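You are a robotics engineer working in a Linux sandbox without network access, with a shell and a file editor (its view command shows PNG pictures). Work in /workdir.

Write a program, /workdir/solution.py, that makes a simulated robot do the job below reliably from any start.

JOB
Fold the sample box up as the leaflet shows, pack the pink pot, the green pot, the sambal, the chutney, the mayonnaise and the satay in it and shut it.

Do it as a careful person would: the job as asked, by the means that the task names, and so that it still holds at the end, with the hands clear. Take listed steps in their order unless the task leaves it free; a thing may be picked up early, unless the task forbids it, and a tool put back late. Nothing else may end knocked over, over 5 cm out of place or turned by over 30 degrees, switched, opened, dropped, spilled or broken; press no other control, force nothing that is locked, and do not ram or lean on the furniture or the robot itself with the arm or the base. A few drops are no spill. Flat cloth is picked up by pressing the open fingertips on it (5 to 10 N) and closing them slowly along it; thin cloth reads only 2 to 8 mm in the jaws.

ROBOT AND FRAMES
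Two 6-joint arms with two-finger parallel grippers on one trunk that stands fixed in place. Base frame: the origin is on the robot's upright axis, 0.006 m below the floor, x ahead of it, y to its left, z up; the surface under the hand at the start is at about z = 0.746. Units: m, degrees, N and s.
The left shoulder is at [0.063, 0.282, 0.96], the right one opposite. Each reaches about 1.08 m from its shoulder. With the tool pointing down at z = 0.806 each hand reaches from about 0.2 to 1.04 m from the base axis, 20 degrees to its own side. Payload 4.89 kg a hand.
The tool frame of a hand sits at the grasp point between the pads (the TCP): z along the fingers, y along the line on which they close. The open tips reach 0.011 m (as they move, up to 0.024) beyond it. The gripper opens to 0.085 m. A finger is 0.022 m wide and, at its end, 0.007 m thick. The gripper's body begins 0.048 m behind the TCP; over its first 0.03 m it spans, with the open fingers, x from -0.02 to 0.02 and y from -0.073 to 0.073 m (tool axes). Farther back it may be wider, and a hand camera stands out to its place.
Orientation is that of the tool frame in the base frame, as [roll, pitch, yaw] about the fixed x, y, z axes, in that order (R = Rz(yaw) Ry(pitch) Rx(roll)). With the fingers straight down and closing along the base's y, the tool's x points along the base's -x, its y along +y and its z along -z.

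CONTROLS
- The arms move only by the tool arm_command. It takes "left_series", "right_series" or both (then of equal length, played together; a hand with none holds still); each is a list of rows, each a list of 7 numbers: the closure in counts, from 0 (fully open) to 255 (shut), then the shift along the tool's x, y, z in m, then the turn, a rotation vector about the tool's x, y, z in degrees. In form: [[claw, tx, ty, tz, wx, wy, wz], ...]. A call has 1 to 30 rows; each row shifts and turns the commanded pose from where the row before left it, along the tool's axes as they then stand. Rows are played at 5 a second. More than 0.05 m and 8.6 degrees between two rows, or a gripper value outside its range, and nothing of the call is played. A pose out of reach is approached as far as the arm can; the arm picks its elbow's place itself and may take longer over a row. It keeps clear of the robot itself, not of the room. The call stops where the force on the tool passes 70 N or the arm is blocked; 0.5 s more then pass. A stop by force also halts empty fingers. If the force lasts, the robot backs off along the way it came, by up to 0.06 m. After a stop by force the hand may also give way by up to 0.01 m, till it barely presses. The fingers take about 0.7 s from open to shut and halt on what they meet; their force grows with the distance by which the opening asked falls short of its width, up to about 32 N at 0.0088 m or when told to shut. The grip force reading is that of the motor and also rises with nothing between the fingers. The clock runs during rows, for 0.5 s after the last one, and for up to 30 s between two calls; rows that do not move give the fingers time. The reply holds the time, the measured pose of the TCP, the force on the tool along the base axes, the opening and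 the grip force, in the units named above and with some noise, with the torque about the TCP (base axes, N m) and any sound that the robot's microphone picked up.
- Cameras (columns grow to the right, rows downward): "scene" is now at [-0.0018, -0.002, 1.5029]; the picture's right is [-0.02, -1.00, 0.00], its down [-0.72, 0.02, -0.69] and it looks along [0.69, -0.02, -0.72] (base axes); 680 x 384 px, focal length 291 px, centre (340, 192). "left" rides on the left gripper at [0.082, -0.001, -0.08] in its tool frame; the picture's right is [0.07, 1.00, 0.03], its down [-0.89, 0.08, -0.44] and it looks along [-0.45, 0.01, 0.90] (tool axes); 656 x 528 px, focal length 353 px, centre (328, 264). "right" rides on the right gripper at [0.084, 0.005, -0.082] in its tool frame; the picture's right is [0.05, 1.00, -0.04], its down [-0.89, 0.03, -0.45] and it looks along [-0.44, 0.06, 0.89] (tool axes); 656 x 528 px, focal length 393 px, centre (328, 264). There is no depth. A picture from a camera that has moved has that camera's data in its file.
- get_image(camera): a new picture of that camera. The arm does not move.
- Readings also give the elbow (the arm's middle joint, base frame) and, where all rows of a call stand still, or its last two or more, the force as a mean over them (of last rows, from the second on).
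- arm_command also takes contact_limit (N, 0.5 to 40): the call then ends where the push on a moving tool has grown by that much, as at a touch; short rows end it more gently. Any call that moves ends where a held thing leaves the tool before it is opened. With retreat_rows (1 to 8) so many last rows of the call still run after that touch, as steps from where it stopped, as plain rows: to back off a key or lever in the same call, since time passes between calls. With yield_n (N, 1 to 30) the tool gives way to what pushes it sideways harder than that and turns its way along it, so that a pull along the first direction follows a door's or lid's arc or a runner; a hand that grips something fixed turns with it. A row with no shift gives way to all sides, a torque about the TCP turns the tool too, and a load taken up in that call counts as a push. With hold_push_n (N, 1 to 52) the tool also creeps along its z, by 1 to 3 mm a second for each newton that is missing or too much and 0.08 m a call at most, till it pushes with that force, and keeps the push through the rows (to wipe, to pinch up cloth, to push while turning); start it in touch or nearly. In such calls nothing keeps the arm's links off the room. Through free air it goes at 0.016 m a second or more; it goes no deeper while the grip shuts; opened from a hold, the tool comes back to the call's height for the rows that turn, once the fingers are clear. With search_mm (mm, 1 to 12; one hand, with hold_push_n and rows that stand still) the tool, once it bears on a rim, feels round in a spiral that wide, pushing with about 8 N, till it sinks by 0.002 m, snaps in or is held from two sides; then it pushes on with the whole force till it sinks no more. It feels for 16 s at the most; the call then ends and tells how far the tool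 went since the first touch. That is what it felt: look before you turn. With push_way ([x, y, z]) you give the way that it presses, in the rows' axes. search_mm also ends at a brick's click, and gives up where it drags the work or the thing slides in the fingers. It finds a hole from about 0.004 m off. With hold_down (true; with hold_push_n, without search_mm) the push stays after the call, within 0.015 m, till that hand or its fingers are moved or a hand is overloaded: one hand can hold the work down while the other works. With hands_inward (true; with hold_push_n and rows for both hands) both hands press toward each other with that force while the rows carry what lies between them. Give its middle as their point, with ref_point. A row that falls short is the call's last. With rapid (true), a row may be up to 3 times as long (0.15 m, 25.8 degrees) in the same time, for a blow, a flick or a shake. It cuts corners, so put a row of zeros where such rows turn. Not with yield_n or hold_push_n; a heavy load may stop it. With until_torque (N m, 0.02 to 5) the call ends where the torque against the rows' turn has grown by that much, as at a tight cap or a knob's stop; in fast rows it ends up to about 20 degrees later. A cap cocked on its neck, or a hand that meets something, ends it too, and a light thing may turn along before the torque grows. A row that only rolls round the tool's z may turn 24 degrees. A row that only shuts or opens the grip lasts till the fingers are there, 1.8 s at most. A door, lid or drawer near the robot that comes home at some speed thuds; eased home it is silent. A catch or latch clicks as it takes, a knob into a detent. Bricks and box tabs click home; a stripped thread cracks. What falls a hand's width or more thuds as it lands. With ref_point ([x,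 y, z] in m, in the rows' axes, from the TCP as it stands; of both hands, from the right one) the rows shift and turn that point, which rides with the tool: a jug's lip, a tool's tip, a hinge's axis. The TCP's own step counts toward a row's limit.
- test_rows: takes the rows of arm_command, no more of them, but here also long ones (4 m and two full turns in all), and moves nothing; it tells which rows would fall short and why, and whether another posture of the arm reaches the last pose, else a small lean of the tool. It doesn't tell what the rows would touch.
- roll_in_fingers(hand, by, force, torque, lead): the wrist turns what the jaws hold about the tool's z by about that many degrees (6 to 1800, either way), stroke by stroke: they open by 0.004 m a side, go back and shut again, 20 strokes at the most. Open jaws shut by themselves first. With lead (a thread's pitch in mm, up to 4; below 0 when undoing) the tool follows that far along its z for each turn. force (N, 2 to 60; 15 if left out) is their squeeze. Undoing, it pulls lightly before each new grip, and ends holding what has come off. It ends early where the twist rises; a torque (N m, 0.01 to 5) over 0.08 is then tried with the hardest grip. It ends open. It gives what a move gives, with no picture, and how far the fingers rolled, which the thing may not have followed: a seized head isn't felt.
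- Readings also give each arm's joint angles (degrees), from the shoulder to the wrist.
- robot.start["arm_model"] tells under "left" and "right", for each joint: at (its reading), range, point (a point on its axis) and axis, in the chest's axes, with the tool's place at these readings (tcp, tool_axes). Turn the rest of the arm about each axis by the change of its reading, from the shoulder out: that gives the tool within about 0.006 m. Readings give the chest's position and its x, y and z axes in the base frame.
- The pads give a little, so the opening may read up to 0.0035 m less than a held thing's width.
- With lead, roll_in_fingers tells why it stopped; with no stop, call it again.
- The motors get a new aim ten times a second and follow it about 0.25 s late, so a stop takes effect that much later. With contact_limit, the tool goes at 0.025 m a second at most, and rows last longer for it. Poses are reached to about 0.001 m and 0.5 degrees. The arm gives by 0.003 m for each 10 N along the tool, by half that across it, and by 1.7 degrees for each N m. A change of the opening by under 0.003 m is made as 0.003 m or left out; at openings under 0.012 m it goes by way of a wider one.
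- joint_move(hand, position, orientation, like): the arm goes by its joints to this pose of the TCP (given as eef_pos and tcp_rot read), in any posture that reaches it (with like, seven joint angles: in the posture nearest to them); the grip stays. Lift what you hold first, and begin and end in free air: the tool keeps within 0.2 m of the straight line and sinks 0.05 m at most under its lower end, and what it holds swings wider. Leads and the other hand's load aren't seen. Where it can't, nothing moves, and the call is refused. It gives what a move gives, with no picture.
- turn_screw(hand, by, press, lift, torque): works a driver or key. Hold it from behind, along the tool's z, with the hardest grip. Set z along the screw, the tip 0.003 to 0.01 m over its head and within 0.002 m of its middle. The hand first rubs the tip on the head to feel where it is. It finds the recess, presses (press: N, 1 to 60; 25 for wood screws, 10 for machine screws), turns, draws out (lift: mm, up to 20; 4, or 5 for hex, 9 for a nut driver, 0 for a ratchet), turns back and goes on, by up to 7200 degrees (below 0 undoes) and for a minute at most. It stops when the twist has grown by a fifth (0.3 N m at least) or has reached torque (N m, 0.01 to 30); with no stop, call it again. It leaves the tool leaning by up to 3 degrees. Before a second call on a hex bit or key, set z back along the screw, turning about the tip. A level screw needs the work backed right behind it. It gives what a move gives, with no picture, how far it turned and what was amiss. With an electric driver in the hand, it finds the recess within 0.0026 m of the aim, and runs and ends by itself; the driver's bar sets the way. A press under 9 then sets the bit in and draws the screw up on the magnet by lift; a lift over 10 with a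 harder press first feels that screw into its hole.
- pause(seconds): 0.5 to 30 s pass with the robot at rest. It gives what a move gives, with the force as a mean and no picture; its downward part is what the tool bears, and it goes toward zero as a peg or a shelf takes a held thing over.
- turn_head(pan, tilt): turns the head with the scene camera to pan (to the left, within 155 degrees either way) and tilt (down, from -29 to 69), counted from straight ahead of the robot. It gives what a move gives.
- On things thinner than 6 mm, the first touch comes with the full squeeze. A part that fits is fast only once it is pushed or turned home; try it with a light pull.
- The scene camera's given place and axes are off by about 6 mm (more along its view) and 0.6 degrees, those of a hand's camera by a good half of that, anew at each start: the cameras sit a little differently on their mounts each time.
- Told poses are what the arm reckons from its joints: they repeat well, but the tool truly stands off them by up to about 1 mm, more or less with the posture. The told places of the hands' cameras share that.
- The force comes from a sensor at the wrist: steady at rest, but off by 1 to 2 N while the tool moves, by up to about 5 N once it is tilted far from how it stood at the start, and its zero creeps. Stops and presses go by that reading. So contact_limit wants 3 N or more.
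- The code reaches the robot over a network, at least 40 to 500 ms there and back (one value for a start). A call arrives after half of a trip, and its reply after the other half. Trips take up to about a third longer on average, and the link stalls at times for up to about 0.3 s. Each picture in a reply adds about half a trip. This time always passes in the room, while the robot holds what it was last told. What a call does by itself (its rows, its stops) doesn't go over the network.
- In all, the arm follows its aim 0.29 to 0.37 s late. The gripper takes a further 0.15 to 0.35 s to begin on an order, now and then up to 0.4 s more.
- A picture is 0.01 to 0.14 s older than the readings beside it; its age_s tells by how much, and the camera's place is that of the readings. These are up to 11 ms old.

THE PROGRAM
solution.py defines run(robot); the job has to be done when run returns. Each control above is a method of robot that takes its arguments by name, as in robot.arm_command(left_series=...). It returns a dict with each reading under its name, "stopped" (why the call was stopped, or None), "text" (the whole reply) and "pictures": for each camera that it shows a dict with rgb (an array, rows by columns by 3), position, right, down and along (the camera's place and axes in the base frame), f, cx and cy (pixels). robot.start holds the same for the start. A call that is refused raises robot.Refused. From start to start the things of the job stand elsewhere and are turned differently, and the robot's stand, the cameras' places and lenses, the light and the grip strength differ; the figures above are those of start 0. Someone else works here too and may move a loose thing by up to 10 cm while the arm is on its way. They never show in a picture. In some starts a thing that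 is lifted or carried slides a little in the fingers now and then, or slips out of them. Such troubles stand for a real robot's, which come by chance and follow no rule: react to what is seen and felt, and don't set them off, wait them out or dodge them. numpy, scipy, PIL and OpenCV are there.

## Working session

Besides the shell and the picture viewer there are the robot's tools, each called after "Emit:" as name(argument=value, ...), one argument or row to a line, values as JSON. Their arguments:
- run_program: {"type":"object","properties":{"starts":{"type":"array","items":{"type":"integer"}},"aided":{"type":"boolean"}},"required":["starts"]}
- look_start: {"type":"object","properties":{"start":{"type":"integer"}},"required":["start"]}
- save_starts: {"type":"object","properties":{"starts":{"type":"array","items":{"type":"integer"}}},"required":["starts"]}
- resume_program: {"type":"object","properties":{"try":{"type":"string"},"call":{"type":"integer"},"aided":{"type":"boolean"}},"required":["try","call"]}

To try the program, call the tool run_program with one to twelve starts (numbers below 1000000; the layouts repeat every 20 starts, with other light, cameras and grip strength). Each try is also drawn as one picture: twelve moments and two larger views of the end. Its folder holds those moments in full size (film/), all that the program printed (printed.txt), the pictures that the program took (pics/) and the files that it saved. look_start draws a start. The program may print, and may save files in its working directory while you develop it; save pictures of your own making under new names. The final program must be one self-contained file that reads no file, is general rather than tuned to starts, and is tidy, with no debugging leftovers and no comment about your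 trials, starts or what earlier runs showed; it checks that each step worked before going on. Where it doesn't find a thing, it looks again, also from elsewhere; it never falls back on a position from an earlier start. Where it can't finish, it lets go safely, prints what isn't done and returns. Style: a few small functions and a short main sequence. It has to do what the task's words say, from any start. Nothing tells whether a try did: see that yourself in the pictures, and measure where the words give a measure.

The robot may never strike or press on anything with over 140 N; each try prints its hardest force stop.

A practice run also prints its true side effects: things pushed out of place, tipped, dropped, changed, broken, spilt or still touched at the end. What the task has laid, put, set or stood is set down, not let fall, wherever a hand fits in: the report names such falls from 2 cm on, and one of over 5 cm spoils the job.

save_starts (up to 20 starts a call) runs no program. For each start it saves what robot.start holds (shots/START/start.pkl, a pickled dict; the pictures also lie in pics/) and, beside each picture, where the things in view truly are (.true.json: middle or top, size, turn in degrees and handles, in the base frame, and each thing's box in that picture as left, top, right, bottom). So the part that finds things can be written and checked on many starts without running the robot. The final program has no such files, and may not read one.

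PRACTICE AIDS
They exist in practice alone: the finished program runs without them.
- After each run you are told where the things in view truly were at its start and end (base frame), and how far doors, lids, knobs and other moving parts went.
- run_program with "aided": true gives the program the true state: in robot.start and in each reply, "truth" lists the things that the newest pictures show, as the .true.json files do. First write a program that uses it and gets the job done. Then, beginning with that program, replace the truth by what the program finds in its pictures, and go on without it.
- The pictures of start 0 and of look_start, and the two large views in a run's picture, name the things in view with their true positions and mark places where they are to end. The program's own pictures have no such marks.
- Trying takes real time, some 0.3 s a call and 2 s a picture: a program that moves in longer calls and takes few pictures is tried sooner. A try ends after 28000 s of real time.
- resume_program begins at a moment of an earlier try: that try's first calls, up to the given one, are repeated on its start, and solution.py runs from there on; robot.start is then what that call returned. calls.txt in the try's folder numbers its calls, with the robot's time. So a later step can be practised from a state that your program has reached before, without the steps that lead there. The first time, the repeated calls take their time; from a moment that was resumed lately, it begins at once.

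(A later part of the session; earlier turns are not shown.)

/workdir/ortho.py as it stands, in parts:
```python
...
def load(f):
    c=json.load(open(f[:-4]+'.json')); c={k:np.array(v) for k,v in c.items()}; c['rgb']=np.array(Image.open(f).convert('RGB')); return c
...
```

```bash
cd /workdir && cat src/40_steps.py; cat src/80_dev.py; cat mk.sh lg.sh sm.sh ed.py dev.py
```

```text
# ---------------------------------------------------------------- the steps of the job

def calibrate(bench, hand, lean):
    """Finds the box and the true seat of the hand's camera together, from several views."""
    views = []
    for y, distance, spin in ((60, 400, 0), (0, 320, 65), (0, 320, -65), (140, 280, 0)):
        hand.move(gaze(bench.box.to_base(y * Y), distance, lean, spin + bench.box.yaw / 2))
        views.append(hand.look())
    hand.mount[:] = 0
    bench.box = spot_box(views[0], bench.edges, bench.box.origin, 140, bench.box.yaw + np.arange(-44, 45, 2))
    box = fit_box(views, bench.box, bench.edges, calibrate=True)
    check(box, "the views of the blank do not agree")
    bench.box = box


def find_the_blank(bench):
    """Finds the flat blank from the head, then the table's height by touch, then the blank exactly."""
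    hand, scene = bench.left, bench.survey()
    for pan in (15, -15, 0):
        bench.box = fit_box([scene], spot_box(scene, BLANK_EDGES, vec(600, 150, TABLE), 400, range(-100, 260, 3)), BLANK_EDGES)
        if bench.box and find_leaflet(scene, TABLE):
            break
        bench.robot.turn_head(pan=pan, tilt=50)
        scene = bench.survey()
    else:
        raise Failure("the blank and its leaflet are nowhere to be seen")
    bench.go(hand, pose(120 * Z, width=55))
    bench.go(hand, pose(25 * Z, width=55), step=15)
    check(not hand.shift(-50 * Z, step=3, contact_limit=4), "the fingers did not meet the blank")
    bench.box.origin[2] = hand.measured()[2] - 3
    bench.rise(hand, 120)
    calibrate(bench, hand, (0, 0))
    scene = bench.survey()
    seen = fit_box([scene], bench.box, BLANK_EDGES) or bench.box
    bench.head_error += bench.box.origin - seen.origin
    scene.told_place += bench.box.origin - seen.origin
    bench.leaflet = find_leaflet(scene, bench.box.origin[2])
    bench.sides = SIDES if bench.box.yaw < 55 else SIDES[::-1]
    REP("found %s" % bench.head_error)  #DEV
    check(bench.leaflet, "the leaflet is lost from sight")


def fold_up_a_side(bench, which):
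    side, lean = bench.sides[which], turn(-bench.box.yaw * Z) @ (-28 * Y)
    toward = max(0, lean @ side.outward)
    bench.hold(bench.right, pressing(-12 - toward, lean, -(10 + toward) * side.outward[0]), 60)
    bench.edges = np.vstack([FRONT_EDGES, LID_EDGES])
    fold_up(bench, side, 150, 68)


def slide_the_blank_clear(bench):
    side = bench.sides[0]
    grip = pose(side.crease + 2 * side.outward + 14 * Z, 8 * side.outward, -90, 40)
    slide_box(bench, bench.left, grip, BLANK_EDGES)


def sight_in_the_right_hand(bench):
    bench.park(bench.left)
    calibrate(bench, bench.right, (0, -15))


def fold_in_a_back_ear(bench, side):
    bench.hold(bench.right, pressing(-55, -28 * Y), 60)
    fold_ear(bench, bench.left, side, 1, 162)


def fold_in_a_front_ear(bench, side):
    bench.hold(bench.left, ON_THE_FLOOR, -40)
    fold_ear(bench, bench.right, side, -1, 145)


def crease_the_front_wall(bench):
    hand = bench.right
    bench.hold(bench.left, ON_THE_FLOOR, -30)
    prise(bench, hand, ROLL, 15)
    under = [FRONT.pad(91.5 * cos(a) - s * sin(20), 91.5 * sin(a) - s * cos(20), 20)
             for a, s in ((20, 12), (35, 18), (50, 25), (70, 30), (80, 30), (50, 25), (30, 15))]
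    bench.go(hand, FRONT.pad(87, 3, 20), *under, step=8)
    bench.go(hand, pose((0, -150, 110), width=55), gaze((0, -100, 0), 330, (0, -12)))
    angle = panel_angle(hand.look(), bench.box, ROLL)
    REP("front up %d" % angle, hand)  #DEV
    check(angle > 25, "the front wall lies flat again")
    bench.edges = LID_EDGES


def roll_the_front_wall(bench):
    """Lays the wall over the ears, pinches it shut round them and presses both of its tabs into the floor."""
    bench.hold(bench.left, ON_THE_FLOOR, 60)
    bench.come_down(bench.right, pose((0, -170, 40)))
    path = (-135, 45), (-115, 58), (-95, 63), (-80, 68), (-65, 64), (-55, 56), (-50, 49)
    bench.go(bench.right, *[pose((0, y, z)) for y, z in path], step=6)
    REP("roof", bench.right)  #DEV
    square_the_sides(bench)
    bench.follow(bench.left, 170, lean=(8, 15))
    bench.press(bench.left, ON_THE_FLOOR)
    pinch_front_wall(bench)
    for x in (0, -55, 55):
        seat_front_wall(bench, x)
        if bench.right.clicks >= 2:
            bench.edges = np.vstack([RIM_EDGES, LID_EDGES])
            return
    raise Failure("the front wall's tabs did not click home")


def slide_the_box_nearer(bench):
    slide_box(bench, bench.right, pose((0, -78.5, 26), width=40), bench.edges)


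def fold_the_back_wall(bench):
    """Holds the back wall down and tips the tray up to it, which leaves the lid flat on the table."""
    def against(angle, push=5):
        return pose(TRAY.point(angle + 2, TRAY.length - push) - 11 * Y, (angle - 90) / 9 * Y, 90)

    hand = bench.right
    bench.hold(bench.left, pressing(100, 33 * Y), 0)
    bench.come_down(hand, against(0, -12))
    bench.edges, bench.headroom = LID_EDGES, 190
    bench.go(hand, against(0), step=4)
    bench.go(hand, *map(against, range(3, 94, 6)), step=10)
    hand.wait(8)
    REP("tipped", hand, bench.left)  #DEV
    bench.go(hand, *map(against, range(87, 38, -6)), against(39, -25), step=10)
    check(tray_is_tipped(bench), "the back wall is not folded")


def fold_up_a_lid_flap(bench, panel, over, least):
    bench.edges = bench.edges[(bench.edges[:, :3] - panel.crease) @ panel.outward < 0]
    bench.hold(bench.right, pressing(182, -24 * Y), 220)
    angle = fold_up(bench, panel, over, least)
    bench.edges = np.vstack([bench.edges, panel.edge(angle)])


def set_the_box_on_its_floor(bench):
    """Lifts the lid by its front flap, which lowers the tray."""
    hand = bench.left
    bench.park(bench.left, bench.right)
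    bench.follow(hand, 200)
    lift = [pose(lid_point(a, 0, 157, -16), (10 - a) * Y) for a in range(0, 45, 4)]
    bench.come_down(hand, vec(*lift[0][:6], 40))
    check(hand.grip(0, 7) > 1.5, "the fingers missed the lid's flap")
    bench.go(hand, *lift, step=10)
    REP("lift", hand)  #DEV
    hand.grip(40)
    hand.shift(-50 * tool_axes(hand.aim)[:, 2])
    bench.park(hand)
    check(not tray_is_tipped(bench), "the tray is still tipped up")
    bench.edges = RIM_EDGES


def press_the_front_wall_home(bench):
    """Tipping the tray may have shaken the tabs loose."""
    bench.follow(bench.right, -20)
    seat_front_wall(bench)
    bench.park(bench.right)


def pack_a_pot(bench):
    set_in_box(bench, pick_up(bench, next_pot(bench)))


def count_the_pots(bench):
    check(len(pots_in_box(bench)) == len(SLOTS), "not all the pots stand in the box")
    REP("counted")  #DEV


def lid_is_shut(bench):
    """Seen from the side, no pot shows and the lid's far edge does not stand above the rim."""
    bench.go(bench.left, gaze((0, 0, 45), 330, (-25, 0)))
    view = bench.left.look()
    pots = bench.box.from_base(find_pots(view, bench.box.origin + 3 * Z, 110))
    lines = [[lid_point(90, angle, along) + 99 * X for along in range(70, 150, 3)] for angle in range(60, 93)]
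    REP("lid seen at %d, %d pots" % (60 + outline_match(view, bench.box, lines, X), len(pots)))  #DEV
    return cdist(pots, SLOTS).min(initial=99) > 15 and 60 + outline_match(view, bench.box, lines, X) >= 87


def shut_the_lid(bench):
    """Pushes the lid down while the right hand holds the box and steers the flap in behind the front wall."""
    left, right, bench.headroom = bench.left, bench.right, 220
    bench.park(left)
    bench.follow(right, -20)
    bench.press(right, on_front_wall(30), 15)
    bench.follow(left, 0, 400, (0, 0))
    check(bench.is_at(right, on_front_wall(30)), "the box moved under the hand")
    bench.come_down(left, behind_lid(25, 0, 138) + pose(25 * Y))
    bench.go(left, *[behind_lid(wall, 0, np.interp(wall, (60, 90), (138, 105))) for wall in range(25, 91, 5)], step=12)
    REP("up", left)  #DEV
    bench.go(left, *[behind_lid(90, a) for a in range(2, 66, 7)], step=8, contact_limit=25)
    REP("lid 69", left)  #DEV
    bench.go(right, *map(on_front_wall, range(25, -1, -5)), step=3)
    bench.go(left, behind_lid(90, 69), behind_lid(90, 72), step=4, contact_limit=25)
    REP("lid 72", left, right)  #DEV
    bench.go(right, on_front_wall(5), on_front_wall(9), step=3)
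    bench.go(left, behind_lid(90, 76), behind_lid(90, 80), step=4, contact_limit=25)
    REP("lid 80", left, right)  #DEV
    bench.go(right, on_front_wall(9, 4), on_front_wall(9, 8) - pose(45 * Y), step=6)
    bench.go(left, *[behind_lid(90, a) for a in (85, 89, 92)], step=3)
    REP("lid down", left)  #DEV
    bench.headroom = 110
    seat_front_wall(bench)
    bench.park(right)
    left.shift(30 * Z, step=4)
    bench.rise(left, 150)
    left.wait(5)
    check(lid_is_shut(bench), "the lid does not stay shut")


STEPS = [(find_the_blank,), (fold_up_a_side, 0), (slide_the_blank_clear,), (sight_in_the_right_hand,), (fold_up_a_side, 1),
         *[(fold_in_a_back_ear, side) for side in SIDES], *[(fold_in_a_front_ear, side) for side in SIDES],
         (crease_the_front_wall,), (roll_the_front_wall,), (slide_the_box_nearer,),
         (fold_the_back_wall,), (fold_up_a_lid_flap, FLAP, 116, 54), *[(fold_up_a_lid_flap, wing, 160, 88) for wing in WINGS],
         (set_the_box_on_its_floor,), (press_the_front_wall_home,),
         *[(pack_a_pot,)] * len(SLOTS), (count_the_pots,), (shut_the_lid,)]


def carry_out(bench, step, *what):
    """Tries a step a few times, letting go after each failure. Returns whether it worked."""
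    for _ in range(4):
        try:
            step(bench, *what)
            REP("== " + step.__name__)  #DEV
            return True
        except (Failure, bench.robot.Refused) as trouble:
            print(f"{step.__name__.replace('_', ' ')}: {trouble}")
            bench.box and REP("FAIL %s: %s" % (step.__name__, str(trouble)[:150]), bench.left, bench.right)  #DEV
            if D.once: return False  #DEV
            bench.let_go()
    return False


def run(robot):
    bench = Bench(robot)
    for done, step in enumerate(STEPS):
        if not carry_out(bench, *step):
            print("Not done:", ", ".join(rest[0].__name__.replace("_", " ") for rest in STEPS[done:]))
            break
    bench.let_go()
    END()  #DEV


import pickle, os
np.set_printoptions(precision=1, suppress=True, linewidth=200)
POTS = ('pink pot', 'green pot', 'sambal', 'chutney', 'mayonnaise', 'satay')
class D: verbose = False; once = False; last = {}; bench = None; calls = 0; truth = []; heard = []; log = None
def LOG(*a):
    D.log = D.log or open('log.txt', 'w')
    print(*[np.round(x, 2).tolist() if isinstance(x, np.ndarray) else x for x in a], file=D.log, flush=True)
def state():
    b = D.bench
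    return dict(box=b.box and (b.box.origin.copy(), b.box.yaw), other={k: [SIDES.index(x) for x in v] if k == 'sides' else v for k, v in vars(b).items() if isinstance(v, (np.ndarray, float, int, list))},
                frames={k: (v.origin.copy(), v.yaw) for k, v in vars(b).items() if isinstance(v, Frame)},
                **{h.name: (h.aim.copy(), h.mount.copy()) for h in (b.left, b.right)})
def REP(tag, *hands):
    b = D.bench; o = ''
    for k in sorted(D.truth, key=lambda k: k['name']):
        if k['name'] in POTS:
            c = 1000 * vec(*k['centre'])
            if np.linalg.norm(c - D.last.setdefault(k['name'], c)) > 1.5: o += ' %s%s t%s' % (k['name'][:3], b.box.from_base(c).round(), k['tilt']); D.last[k['name']] = c
        if 'now' in k and abs(k['now'] - D.last.get(k['name'], 0)) > 1.2: D.last[k['name']] = k['now']; o += ' %s=%.0f' % (''.join(w[0] for w in k['name'].split()[2:]).upper(), k['now'])
        if k['name'] == 'sample box': o += ' e%s' % vec(*b.box.from_base(1000 * vec(*k['centre']))[:2], k['yaw'] - b.box.yaw).round().astype(int) + (' TILT%s' % k['tilt'] if k['tilt'] else '')
    LOG(D.calls, tag, ' '.join('%s%s w%.1f F%s' % (h.name[0], b.box.from_base(h.measured()[:3]).round().astype(int), h.measured()[6], (h.read('wrist_force') @ turn(b.box.yaw * Z)).round().astype(int)) for h in hands), o, *D.heard)
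    D.heard = []; os.makedirs('st', exist_ok=True); pickle.dump(state(), open('st/%d.pkl' % D.calls, 'wb'))
def END():
    LOG('END', ' '.join('%s=%.0f' % (''.join(w[0] for w in k.split()[2:]).upper(), v) for k, v in sorted(D.last.items()) if k not in POTS), *[D.bench.box.from_base(D.last[k]).round() for k in POTS if k in D.last])
class Spy:
    def __init__(s, r): s.r = r; s.start = r.start; s.Refused = r.Refused
    def __getattr__(s, n):
        def f(**k):
            r = getattr(s.r, n)(**k); D.calls += 1; D.truth = r.get('truth') or D.truth
            D.heard += [l[:200] for l in r['text'].split('\n') if l.strip() and n != 'get_image' and not l.startswith(('left_', 'right_', 'chest', 'head', 'time_s', 'left joint', 'right joint')) and 'as much as was asked' not in l and 'mean' not in l and 'stops so far' not in l]
            if D.verbose and n != 'get_image':
                b = D.bench; LOG('   .', D.calls, *['%s%s w%.1f F%s' % (h[0], b.box.from_base(1000 * vec(*r[h + '_eef_pos'])).round(1), 1000 * r[h + '_width'], vec(*r[h + '_wrist_force']).round()) for h in ('left', 'right')], str(r['stopped'] or '')[:70])
            if n == 'get_image':
                os.makedirs('st', exist_ok=True); pickle.dump((r['pictures'][k['camera']], r.get('truth'), state()), open('st/p%03d_%s.pkl' % (D.calls, k['camera']), 'wb'))
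            return r
        return f
_init = Bench.__init__
def _new(self, robot):
    D.bench = self; _init(self, Spy(robot))
Bench.__init__ = _new
def resume(robot, name, call):
    b = Bench(robot); s = pickle.load(open('/workdir/runs/%s/st/%d.pkl' % (name, call), 'rb')); D.calls = call
    vars(b).update(s['other']); vars(b).update({k: Frame(*v) for k, v in s['frames'].items()})
    for h in (b.left, b.right): h.aim, h.mount = s[h.name]
    b.sides = b.sides and [SIDES[i] for i in b.sides]
    return b

def rest(b, first, once=True, skip=0):
    D.once = once
    for step in STEPS[[s[0] for s in STEPS].index(first) + skip:]:
        if not carry_out(b, *step): break
    else: b.let_go()

#!/bin/bash
cat /workdir/src/[1-8]*.py - > /workdir/solution.py; python3 -m pyflakes /workdir/solution.py 2>/dev/null; python3 /workdir/solution.py
#!/bin/bash
for d in /workdir/runs/$1*; do echo == $d; grep -v '^   fit' $d/log.txt | tr -s ' ' | sed 's/\[ /[/g' | sed -E "s/ (${NOPOT:-XXX})\[[^]]*\] t0//g" | sed -E "s/ (${HIDE:-XXX})=-?[0-9]+//g" | cut -c1-230 | tail -${2:-100}; done
#!/bin/bash
for d in /workdir/runs/$1*; do echo == $d; grep -av '^   fit' $d/log.txt | tr -s ' ' | sed 's/\[ /[/g' > /tmp/l.txt
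echo seen $(grep -aoE '(seen at|front up) [0-9]+' /tmp/l.txt | awk '{print $3}') grips $(grep -aE '^[0-9]+ grip' /tmp/l.txt | awk '{printf "%d ", $4}')
grep -aE 'FAIL|END|passed its|blocked|thud|touch|crack' /tmp/l.txt | sed 's/\.0//g' | cut -c1-300; done
import glob
def ed(old,new):
    hit=[f for f in glob.glob('/workdir/src/*.py') if old in open(f).read()]
    assert len(hit)==1 and open(hit[0]).read().count(old)==1,(hit,old)
    s=open(hit[0]).read(); open(hit[0],'w').write(s.replace(old,new))

def between(a,b,new):
    for f in glob.glob('/workdir/src/*.py'):
        s=open(f).read()
        if a in s:
            i=s.index(a); j=s.index(b,i); open(f,'w').write(s[:i]+new+s[j:]); return
    raise Exception(a)
import glob,json,numpy as np
from PIL import Image
exec(''.join(open(f).read() for f in sorted(glob.glob('/workdir/src/[1-8]*.py'))))
np.set_printoptions(precision=2,suppress=True,linewidth=200)
def pic(f):
    c=json.load(open(f[:-4]+'.json')); c['rgb']=np.array(Image.open(f).convert('RGB')); return c
def truth(f): return {k['name']:k for k in json.load(open(f[:-4]+'.true.json'))['things']}
def save(ims,cols,out='/workdir/v/a.png'):
    ims=[np.nan_to_num(i).clip(0,255).astype('uint8') for i in ims]; ims+=[ims[0]*0]*(-len(ims)%cols)
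    Image.fromarray(np.vstack([np.hstack(ims[i:i+cols]) for i in range(0,len(ims),cols)])).save(out)
import types,sys
def LOG(*a): print(*[np.round(x, 2).tolist() if isinstance(x, np.ndarray) else x for x in a])
np.set_printoptions(precision=2)
def shot(run,n):
    f=glob.glob('/workdir/runs/%s*/st/p%03d_*.pkl'%(run,n))[0]; p,t,s=pickle.load(open(f,'rb')); cam=f[:-4].split('_')[-1]
    v=View(p,types.SimpleNamespace(mount=s[cam][1]) if cam in s else None)
    return v,s['box'] and Frame(*s['box']),{k['name']:k for k in t or []}
def sheet(run,ns,cols=3,scale=1):
    ims=[]
    for n in ns:
        im=np.zeros((528,680,3),'uint8'); r=shot(run,n)[0].rgb; im[:r.shape[0],:r.shape[1]]=r
        im=cv2.resize(im,None,fx=scale,fy=scale,interpolation=cv2.INTER_AREA); cv2.putText(im,str(n),(3,15),0,.5,(255,255,0)); ims.append(im)
    save(ims,cols)

def tbox(t):
    k=t['sample box']; return Frame((*(1000*vec(*k['centre'][:2])),1000*k['centre'][2]-1.6),k['yaw'])
def draw(v,pts,im=None,col=(0,255,0)):
    im=v.rgb.copy() if im is None else im
    for u in v.project(pts): cv2.circle(im,tuple(np.rint(u*16).astype(int).tolist()),8,col,-1,cv2.LINE_8,4)
    return im
def nums(run): return sorted(int(os.path.basename(f)[1:].split('_')[0]) for f in glob.glob('/workdir/runs/%s*/st/p*_*.pkl'%run))
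```

```bash
cd /workdir && cat t_col.py; ls; ls /tmp/col.pkl; diff -r src src_v4 && echo same; ls runs | tail -30
```

```text
from dev import *
import dev,re
def feat(view,pots):
    ang=np.arange(0,360,10); circ=np.c_[cos(ang),sin(ang),0*ang]
    rgb=view.colours(view.project(pots[:,None,None]+vec(13,20.5)[:,None,None]*circ))
    label,ring=np.nanpercentile(rgb[:,0],70,axis=1),np.nanmedian(rgb[:,1],1)
    return np.log((ring+10)/(label+10))
data={'scene':[], 'right':[], 'left':[]}
for d in sorted(glob.glob('runs/0[4-9]*')):
    for f in sorted(glob.glob(d+'/st/p*_*.pkl')):
        n=int(os.path.basename(f)[1:4]); cam=f[:-4].split('_')[-1]
        if cam!='scene' and n<275: continue
        v,b,t=shot(d[5:],n)
        names=[k for k in t if k in POTS]
        if not b or not names: continue
        if cam=='right' and v.place()[2]-b.origin[2]<250: continue
        pots=find_pots(v,vec(700,-50,b.origin[2]),380)
        T=np.array([1000*vec(*t[k]['centre']) for k in names])
        if not len(pots): continue
        for p,c in zip(pots,feat(v,pots)):
            e=np.hypot(*(T-p)[:,:2].T)
            data[cam].append((names[e.argmin()] if e.min()<25 else 'none',c,d[5:],n))
pickle.dump(data,open('/tmp/col.pkl','wb'))
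for cam in data:
    print(cam)
    for k in POTS+('none',):
        c=np.array([x[1] for x in data[cam] if x[0]==k])
        if len(c): c=np.c_[c[:,0],c[:,1]-c[:,0],c[:,2]-c[:,1]]; print('  %-10s'%k,len(c),np.median(c,0),c.min(0),c.max(0))
cal_test.py
dev.py
ed.py
ik.py
lg.sh
lib.py
mk.sh
mont.py
ortho.py
pics
runs
shots
sm.sh
solution.py
src
src_v1
src_v2
src_v3
src_v4
start0
t_ang.py
t_col.py
t_ear.py
t_hover.py
t_layout.py
t_pots.py
v
/tmp/col.pkl
same
050_start4
050_start6
050_start7
050_start8
051_start6
052_start4
053_start4
054_start4
055_start4
056_start4
057_start4
058_start4
059_start4
060_start109
060_start110
060_start111
060_start112
060_start114
060_start115
061_start109
062_start112
063_start112
064_start101
064_start105
064_start113
064_start114
064_start116
064_start117
064_start118
064_start119
```

View /workdir/v/a.png

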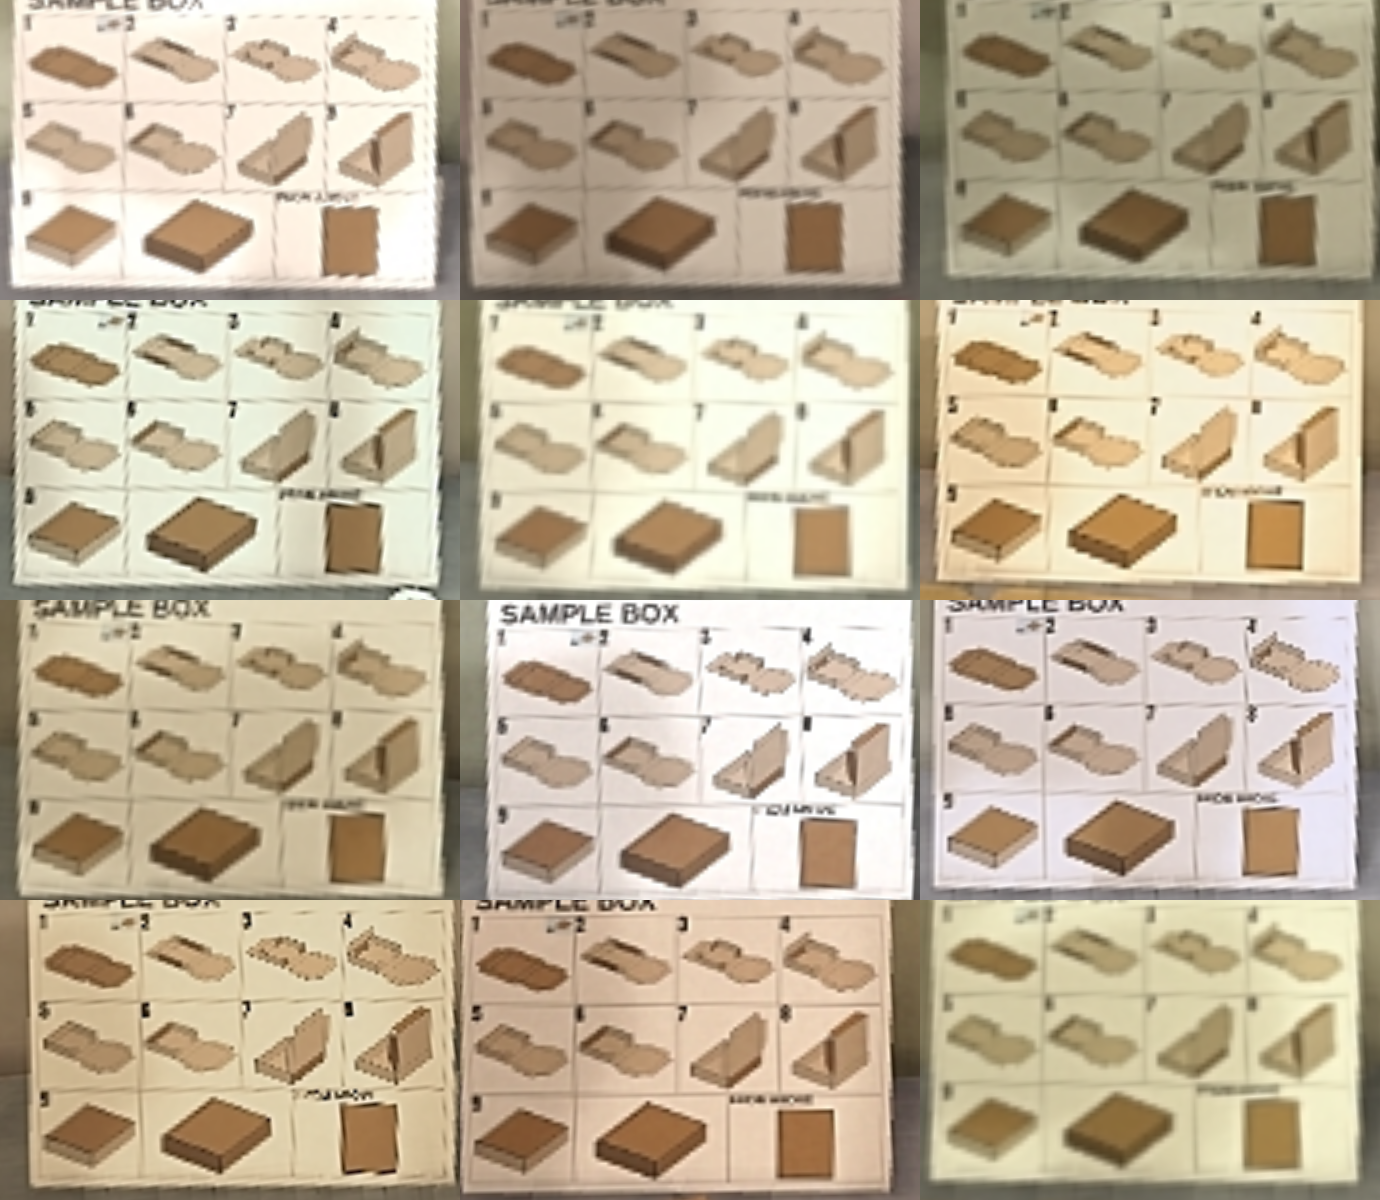

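```bash
cd /workdir && cat > t_col2.py <<'E'
import pickle,numpy as np,collections
from scipy.optimize import linear_sum_assignment as lsa
from scipy.spatial.distance import cdist
np.set_printoptions(precision=2,suppress=True,linewidth=200)
data=pickle.load(open('/tmp/col.pkl','rb'))
P={'pink pot':(.93,.47,.7),'green pot':(.5,.7,.39),'sambal':(.83,.35,.32),'chutney':(.97,.84,.41),'mayonnaise':(1,1,1),'satay':(.59,.42,.32)}
N=list(P)
def hue(l,c,w):
    l=np.atleast_2d(l); ch=l-l.mean(1,keepdims=True)
    return np.c_[ch/np.sqrt((ch**2).sum(1,keepdims=True)+c*c), w*l[:,0]]
for c in (.05,.1,.2):
  for w in (0,.5,1,2):
    ref=hue(np.log(list(P.values())),c,w); o=[]
    for cam in data:
        g=collections.defaultdict(list)
        for n,f,r,k in data[cam]:
            if n!='none' and np.isfinite(f).all(): g[r,k].append((n,f))
        e1=e2=t=0; marg=[]
        for k,v in g.items():
            D=cdist(hue([x[1] for x in v],c,w),ref,'sqeuclidean'); tr=np.array([N.index(x[0]) for x in v])
            e1+=(D.argmin(1)!=tr).sum(); i,j=lsa(D); e2+=(j!=tr[i]).sum(); t+=len(v)
        o.append((cam,t,int(e1),int(e2)))
    print(c,w,o)
print({cam:[(x[2],x[3]) for x in data[cam] if x[0]=='none'] for cam in data})
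E
python3 t_col2.py
```

```text
0.05 0 [('scene', 1164, 41, 2), ('right', 583, 12, 6), ('left', 2136, 12, 0)]
0.05 0.5 [('scene', 1164, 39, 0), ('right', 583, 7, 4), ('left', 2136, 7, 1)]
0.05 1 [('scene', 1164, 52, 0), ('right', 583, 3, 0), ('left', 2136, 6, 1)]
0.05 2 [('scene', 1164, 175, 0), ('right', 583, 10, 3), ('left', 2136, 46, 4)]
0.1 0 [('scene', 1164, 37, 0), ('right', 583, 10, 5), ('left', 2136, 7, 0)]
0.1 0.5 [('scene', 1164, 34, 0), ('right', 583, 5, 3), ('left', 2136, 2, 1)]
0.1 1 [('scene', 1164, 61, 0), ('right', 583, 1, 0), ('left', 2136, 2, 1)]
0.1 2 [('scene', 1164, 191, 0), ('right', 583, 8, 3), ('left', 2136, 44, 4)]
0.2 0 [('scene', 1164, 126, 0), ('right', 583, 9, 4), ('left', 2136, 2, 0)]
0.2 0.5 [('scene', 1164, 120, 0), ('right', 583, 3, 2), ('left', 2136, 1, 1)]
0.2 1 [('scene', 1164, 155, 0), ('right', 583, 1, 0), ('left', 2136, 2, 1)]
0.2 2 [('scene', 1164, 233, 0), ('right', 583, 8, 3), ('left', 2136, 50, 4)]
{'scene': [], 'right': [], 'left': [('044_start3', 424), ('045_start0', 442), ('048_start0', 306), ('050_start7', 438), ('050_start8', 445), ('056_start4', 306), ('056_start4', 308), ('057_start4', 306), ('057_start4', 308), ('060_start109', 494), ('060_start110', 467), ('060_start111', 501), ('060_start112', 474), ('060_start112', 497), ('060_start115', 460), ('064_start101', 487), ('064_start105', 492), ('064_start105', 492), ('064_start113', 505), ('064_start114', 492), ('064_start116', 477), ('064_start117', 502), ('064_start118', 498), ('064_start119', 495)]}
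```

```bash
cd /workdir && export NOPOT='pin|gre|sam|chu|may|sat'; for s in 113 117 101 105 114 116 118 119; do ./lg.sh 064_start$s 400 | grep -aE 'pushed|lifted' | awk '{printf "%s ", $0; if (/lifted/) print ""}' | sed -E 's/ w5[0-9.]+//g; s/ e\[[^]]*\]//g' | cut -c1-150; echo; done
```

```text
28 pushed l[115 20 4] F[17 0 2] 29 lifted l[96 20 47] F[12 0 8] RS=58 
71 pushed l[-116 20 3] F[-16 1 6] 72 lifted l[-97 20 46] F[-14 2 12] LS=57 
133 pushed r[0 -145 3] F[-1 -14 0] 134 lifted r[0 -116 55] F[0 0 -1] IW=-1 WT=6 
152 pushed r[0 -143 2] F[-1 -15 5] 153 lifted r[0 -115 53] F[0 -3 -2] FW=26 IW=10 WT=23 
244 pushed l[-1 282 5] F[-2 16 0] TILT39 LF=2 245 lifted l[0 266 40] F[0 11 5] TILT39 LF=55 
256 pushed l[-104 218 3] F[-16 3 6] TILT39 257 lifted l[-87 218 39] F[-9 -1 8] TILT39 LLW=62 
268 pushed l[104 218 5] F[17 0 0] TILT39 RLW=2 269 lifted l[83 218 36] F[0 0 -1] TILT39 RLW=7 

28 pushed l[-114 21 3] F[-17 0 9] 29 lifted l[-95 21 45] F[-14 2 10] LS=54 
71 pushed l[114 21 3] F[16 0 0] 72 lifted l[95 21 45] F[10 2 6] RS=57 
133 pushed r[2 -133 6] F[0 -4 5] 134 lifted r[1 -108 56] F[0 0 -1] 
152 pushed r[2 -144 3] F[1 -15 3] 153 lifted r[1 -114 55] F[0 0 -1] WT=16 
248 pushed l[2 282 3] F[-3 19 6] TILT38 249 lifted l[2 268 39] F[-2 14 13] TILT38 LF=56 
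260 pushed l[-103 218 3] F[-23 1 21] TILT38 261 lifted l[-88 218 38] F[-19 1 16] TILT38 LLW=56 
272 pushed l[103 218 3] F[18 -1 1] TILT38 273 lifted l[87 218 39] F[10 1 8] TILT38 RLW=58 

28 pushed l[-115 20 3] F[-15 -1 4] 29 lifted l[-96 20 46] F[-12 2 10] LS=57 
70 pushed l[116 22 4] F[14 0 0] 71 lifted l[97 22 47] F[10 0 8] RS=57 
132 pushed r[1 -143 3] F[-1 -15 4] 133 lifted r[1 -114 53] F[-1 1 -2] WT=16 
234 pushed l[1 281 4] F[-2 18 2] TILT38 235 lifted l[1 265 40] F[-6 13 12] TILT38 LF=59 
246 pushed l[-102 219 3] F[-14 2 7] TILT38 247 lifted l[-87 219 39] F[-14 -1 9] TILT38 LLW=57 
258 pushed l[103 220 4] F[17 0 2] TILT38 259 lifted l[87 221 40] F[12 -1 9] TILT38 RLW=59 

28 pushed l[116 21 4] F[14 1 0] 29 lifted l[97 21 45] F[11 4 8] RS=56 
71 pushed l[-115 20 4] F[-14 1 6] 72 lifted l[-96 20 45] F[-12 2 9] LS=55 
133 pushed r[2 -143 4] F[-1 -15 2] 134 lifted r[1 -117 55] F[-1 -5 3] FW=2 IW=14 WT=50 
231 pushed l[0 283 3] F[0 16 3] TILT39 232 lifted l[0 268 39] F[-1 14 11] TILT39 LF=58 
243 pushed l[-103 218 3] F[-16 1 8] TILT39 244 lifted l[-88 218 39] F[-15 0 12] TILT39 LLW=57 
255 pushed l[103 219 3] F[16 -1 1] TILT39 256 lifted l[87 220 40] F[11 0 6] TILT39 RLW=59 

28 pushed l[-116 21 3] F[-17 0 10] 29 lifted l[-97 21 44] F[-14 2 11] LS=53 
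70 pushed l[115 21 3] F[14 1 1] 71 lifted l[96 21 46] F[7 1 7] RS=57 
132 pushed r[0 -144 3] F[0 -16 4] 133 lifted r[0 -116 55] F[-1 -7 2] FW=4 IW=14 WT=51 
228 pushed l[1 282 4] F[1 17 3] TILT38 229 lifted l[1 268 39] F[-1 12 10] TILT38 LF=57 
240 pushed l[-104 218 3] F[-16 1 8] TILT38 241 lifted l[-88 218 38] F[-16 1 12] TILT38 LLW=54 
252 pushed l[103 217 3] F[16 0 2] TILT38 253 lifted l[87 218 39] F[9 0 8] TILT38 RLW=58 

28 pushed l[-116 19 4] F[-21 -2 8] 29 lifted l[-96 21 45] F[-14 4 11] LS=56 
70 pushed l[116 21 4] F[15 0 1] RS=1 71 lifted l[97 21 46] F[10 2 7] RS=58 
132 pushed r[0 -145 4] F[-2 -19 5] 133 lifted r[0 -115 54] F[-1 0 -1] WT=18 
226 pushed l[1 283 3] F[-1 19 4] TILT39 227 lifted l[1 268 39] F[-4 13 12] TILT39 LF=58 
238 pushed l[-104 218 3] F[-17 1 12] TILT39 239 lifted l[-89 218 39] F[-18 0 16] TILT39 LLW=56 
250 pushed l[103 218 3] F[17 -2 4] TILT39 251 lifted l[88 218 40] F[12 -1 7] TILT39 RLW=58 

28 pushed l[115 21 3] F[15 1 5] 29 lifted l[96 21 47] F[11 1 11] RS=59 
71 pushed l[-114 20 3] F[-16 -1 6] 72 lifted l[-96 20 46] F[-14 -1 11] LS=57 
133 pushed r[0 -142 3] F[0 -17 2] 134 lifted r[0 -114 55] F[1 -4 2] FW=4 IW=14 WT=53 
233 pushed l[0 283 4] F[0 14 2] TILT39 234 lifted l[0 268 39] F[-3 11 10] TILT39 LF=57 
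245 pushed l[-101 219 3] F[-17 -1 10] TILT39 246 lifted l[-87 218 39] F[-16 -2 14] TILT39 LLW=57 
257 pushed l[102 219 4] F[16 -3 2] TILT39 RLW=1 258 lifted l[87 219 40] F[10 -1 8] TILT39 RLW=59 

28 pushed l[-115 20 3] F[-15 2 8] 29 lifted l[-96 21 44] F[-13 4 9] LS=54 
71 pushed l[113 23 4] F[15 3 -1] 72 lifted l[94 23 45] F[10 2 5] RS=56 
133 pushed r[1 -142 4] F[-2 -14 5] 134 lifted r[0 -113 54] F[-1 0 -1] WT=17 
231 pushed l[0 283 3] F[-1 19 5] TILT39 232 lifted l[1 268 39] F[-3 14 11] TILT39 LF=56 
243 pushed l[-104 218 3] F[-20 3 10] TILT39 244 lifted l[-89 218 38] F[-17 2 14] TILT39 LLW=54 
255 pushed l[103 218 3] F[15 1 2] TILT39 256 lifted l[87 218 39] F[11 2 6] TILT39 RLW=56 
```

```bash
cd /workdir && for d in runs/04[4-9]* runs/050* runs/060* runs/064*; do echo $d $(grep -aoE 'hover \([0-9]+, -?[0-9]+\)' $d/log.txt | sed 's/hover //; s/, /,/' | tr '\n' ' '); done | grep '(' ; cat t_layout.py; ls shots | tr '\n' ' '
```

```text
runs/044_start3 (28,30) (0,45) (0,45) (0,45) (0,-15) (0,45)
runs/045_start0 (14,45) (0,15) (0,45) (0,45) (0,45) (0,45)
runs/050_start4 (0,45) (0,45) (0,45) (0,45) (0,45) (0,45)
runs/050_start7 (0,45) (0,45) (0,45) (0,45) (0,45) (0,45)
runs/050_start8 (0,45) (0,45) (0,45) (0,45) (0,45) (0,45)
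runs/060_start109 (7,45) (0,45) (0,45) (0,45) (0,45) (0,45) (0,45) (0,45) (0,45)
runs/060_start110 (0,45) (0,-15) (0,45) (0,60) (0,45) (0,45)
runs/060_start111 (14,45) (0,45) (0,45) (0,45) (0,45) (0,45) (0,45)
runs/060_start112 (0,45) (0,45) (0,45) (0,45) (0,45) (0,45)
runs/060_start114 (21,45) (35,45) (35,45) (35,45) (35,45) (35,45) (35,45) (35,45) (35,45) (35,45) (35,45) (35,45)
runs/060_start115 (14,45) (0,0) (0,30) (0,45) (0,45) (0,45)
runs/064_start101 (7,45) (0,45) (0,45) (0,45) (0,45) (0,45)
runs/064_start105 (0,45) (0,45) (0,0) (0,45) (0,45) (0,45)
runs/064_start113 (7,45) (0,45) (0,45) (0,45) (0,30) (0,45)
runs/064_start114 (21,45) (0,30) (0,45) (0,45) (0,45) (0,45)
runs/064_start116 (0,45) (0,45) (0,45) (0,45) (0,15) (0,45)
runs/064_start117 (0,45) (0,45) (0,45) (0,45) (0,45) (0,45)
runs/064_start118 (0,45) (0,45) (0,45) (0,45) (0,90) (0,45)
runs/064_start119 (0,45) (0,45) (0,45) (0,30) (0,30) (0,45)
exec(open('dev.py').read())
import os
if not os.path.exists('v/lay.pkl'):
    L=[]
    for s in range(20):
        f='shots/%d/pics/000_scene.png'%s; v=View(pic(f)); t=truth(f); T=tbox(t)
        lf=find_leaflet(v,T.origin[2]); pots=np.array([1000*vec(*k['centre']) for n,k in t.items() if n in('pink pot','green pot','sambal','chutney','mayonnaise','satay')])
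        L.append((lf.origin,lf.yaw,T.origin,T.yaw,pots))
    pickle.dump(L,open('v/lay.pkl','wb'))
L=pickle.load(open('v/lay.pkl','rb'))
for s,(lo,ly,bo,by,pots) in enumerate(L):
    leaflet=Frame(lo,ly); o=''
    for d,dy in ((320,8),(270,0)):
        place = leaflet.to_base(-d * X); place += (110 - place[1]) * vec(-np.tan(np.radians(leaflet.yaw)), 1, 0)
        g=make_room(Frame(place, leaflet.yaw + dy), leaflet, pots, 50)
        D_=lambda p,sh: np.linalg.norm((g.to_base(vec(*p,0))-sh)[:2])
        o+=' | goal %4.0f %4.0f wing %3.0f side %3.0f Rhold %4.0f'%(*g.origin[:2],D_((-110,218),vec(60,420,0)),D_((-125,20),vec(60,420,0)),D_((0,180),vec(60,-420,0)))
    print(s,'leaflet %4.0f %4.0f %3d box %4.0f %4.0f %4.0f'%(*lo[:2],ly,*bo[:2],by),len(pots),o)
0 1 10 11 12 13 14 15 16 17 18 19 2 3 4 5 6 7 8 9 
```

```bash
cd /workdir && unset NOPOT; ./lg.sh 064_start114 400 | sed -n '/press_the_front/,$p' | cut -c1-170
```

```text
283 == press_the_front_wall_home e[0 0 0]
292 hover (21, 45) [913.5 30. 778.2] [[0. -1.5 0. ]] r[335 -104 60] w66.3 F[0 -1 0] e[1 1 0]
314 grip 43 3.4 r[336 -105 14] w43.9 F[0 -1 0] e[1 1 0]
319 down r[63 38 17] w43.9 F[0 -1 1] may[61. 36. 18.] t0 e[2 1 -1]
324 == pack_a_pot e[2 1 -1]
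333 hover (0, 30) [901.5 -114. 778.2] [[0. 0. 0.]] r[309 -251 60] w66.7 F[0 -1 2] e[2 1 -1]
341 grip 43 3.8 r[309 -251 14] w43.9 F[-1 -1 1] e[2 1 -1]
347 down r[0 35 17] w43.9 F[-1 -1 2] gre[0. 35. 18.] t0 e[2 1 -1]
352 == pack_a_pot e[1 0 0]
361 hover (0, 45) [822. -96. 778.2] [[0. 0. 0.]] r[231 -228 58] w66.0 F[-1 -1 2] e[2 0 -1]
368 grip 43 4.4 r[231 -228 13] w44.6 F[-1 -1 0] e[2 0 -1]
373 down r[60 -32 16] w44.6 F[-1 -1 1] pin[61. -31. 18.] t0 e[2 1 -1]
378 == pack_a_pot e[2 1 -1]
387 hover (0, 45) [730.5 -76.5 778.2] [[0. 0. 0.]] r[142 -199 60] w66.7 F[0 -1 2] e[2 1 -1]
394 grip 43 1.7 r[142 -199 15] w44.6 F[0 -1 1] e[2 1 -1]
399 down r[-60 34 18] w44.6 F[0 0 1] e[2 1 -1] sat[-60. 34. 18.] t0
404 == pack_a_pot e[3 1 -1]
413 hover (0, 45) [642. -105. 778.2] [[0. -1.5 0. ]] r[51 -220 59] w65.7 F[-1 -1 1] e[3 1 -1]
421 grip 43 2.8 r[51 -222 14] w43.9 F[-1 -1 1] e[3 1 -1]
426 down r[0 -32 17] w43.9 F[-1 -1 1] sam[1. -31. 18.] t0 e[3 1 -1]
431 == pack_a_pot e[3 1 -1]
440 hover (0, 45) [564. -148.5 778.2] [[0. 0. 0.]] r[-30 -257 59] w66.0 F[0 -1 1] e[3 1 -1]
448 grip 43 2.9 r[-29 -258 13] w43.9 F[0 0 1] e[3 1 -1]
453 down r[-60 -32 16] w43.9 F[0 -1 1] chu[-61. -31. 18.] t0 e[2 1 -1]
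458 == pack_a_pot e[3 0 -1]
460 counted e[3 0 -1]
460 == count_the_pots e[3 0 -1]
468 hold r[2 -81 45] w0.0 F[0 -1 15] e[0 0 0]
473 up l[0 93 144] w0.0 F[-2 1 1] e[0 0 -1] L=5
474 lid 69 l[0 -3 85] w0.0 F[-1 1 2] e[0 0 -1] L=65
476 lid 72 l[-1 -7 75] w0.0 F[-1 4 6] r[2 -81 45] w0.0 F[-4 -6 14] e[0 0 0] BW=91 L=72 LF=101
478 lid 80 l[0 -10 62] w0.0 F[-1 4 8] r[2 -82 45] w0.0 F[-4 -6 13] e[0 0 0] L=82
480 lid down l[0 -13 47] w0.0 F[-6 1 25] e[0 0 0] BW=89 L=94 LF=86
484 seat r[1 -75 45] w0.0 F[-8 -5 32] e[1 0 -1]
492 lid seen at 90, 1 pots e[1 0 -1] LBE=89
492 == shut_the_lid e[1 0 -1]
END BW=89 FW=90 IW=87 LBE=89 LFE=90 LLW=94 LS=90 L=94 LF=86 RBE=89 RFE=90 RLW=92 RS=90 WT=92 [58.0, -32.0, 18.0] [-3.0, 34.0, 18.0] [-2.0, -32.0, 18.0] [-63.0, -32.0, 18.
```

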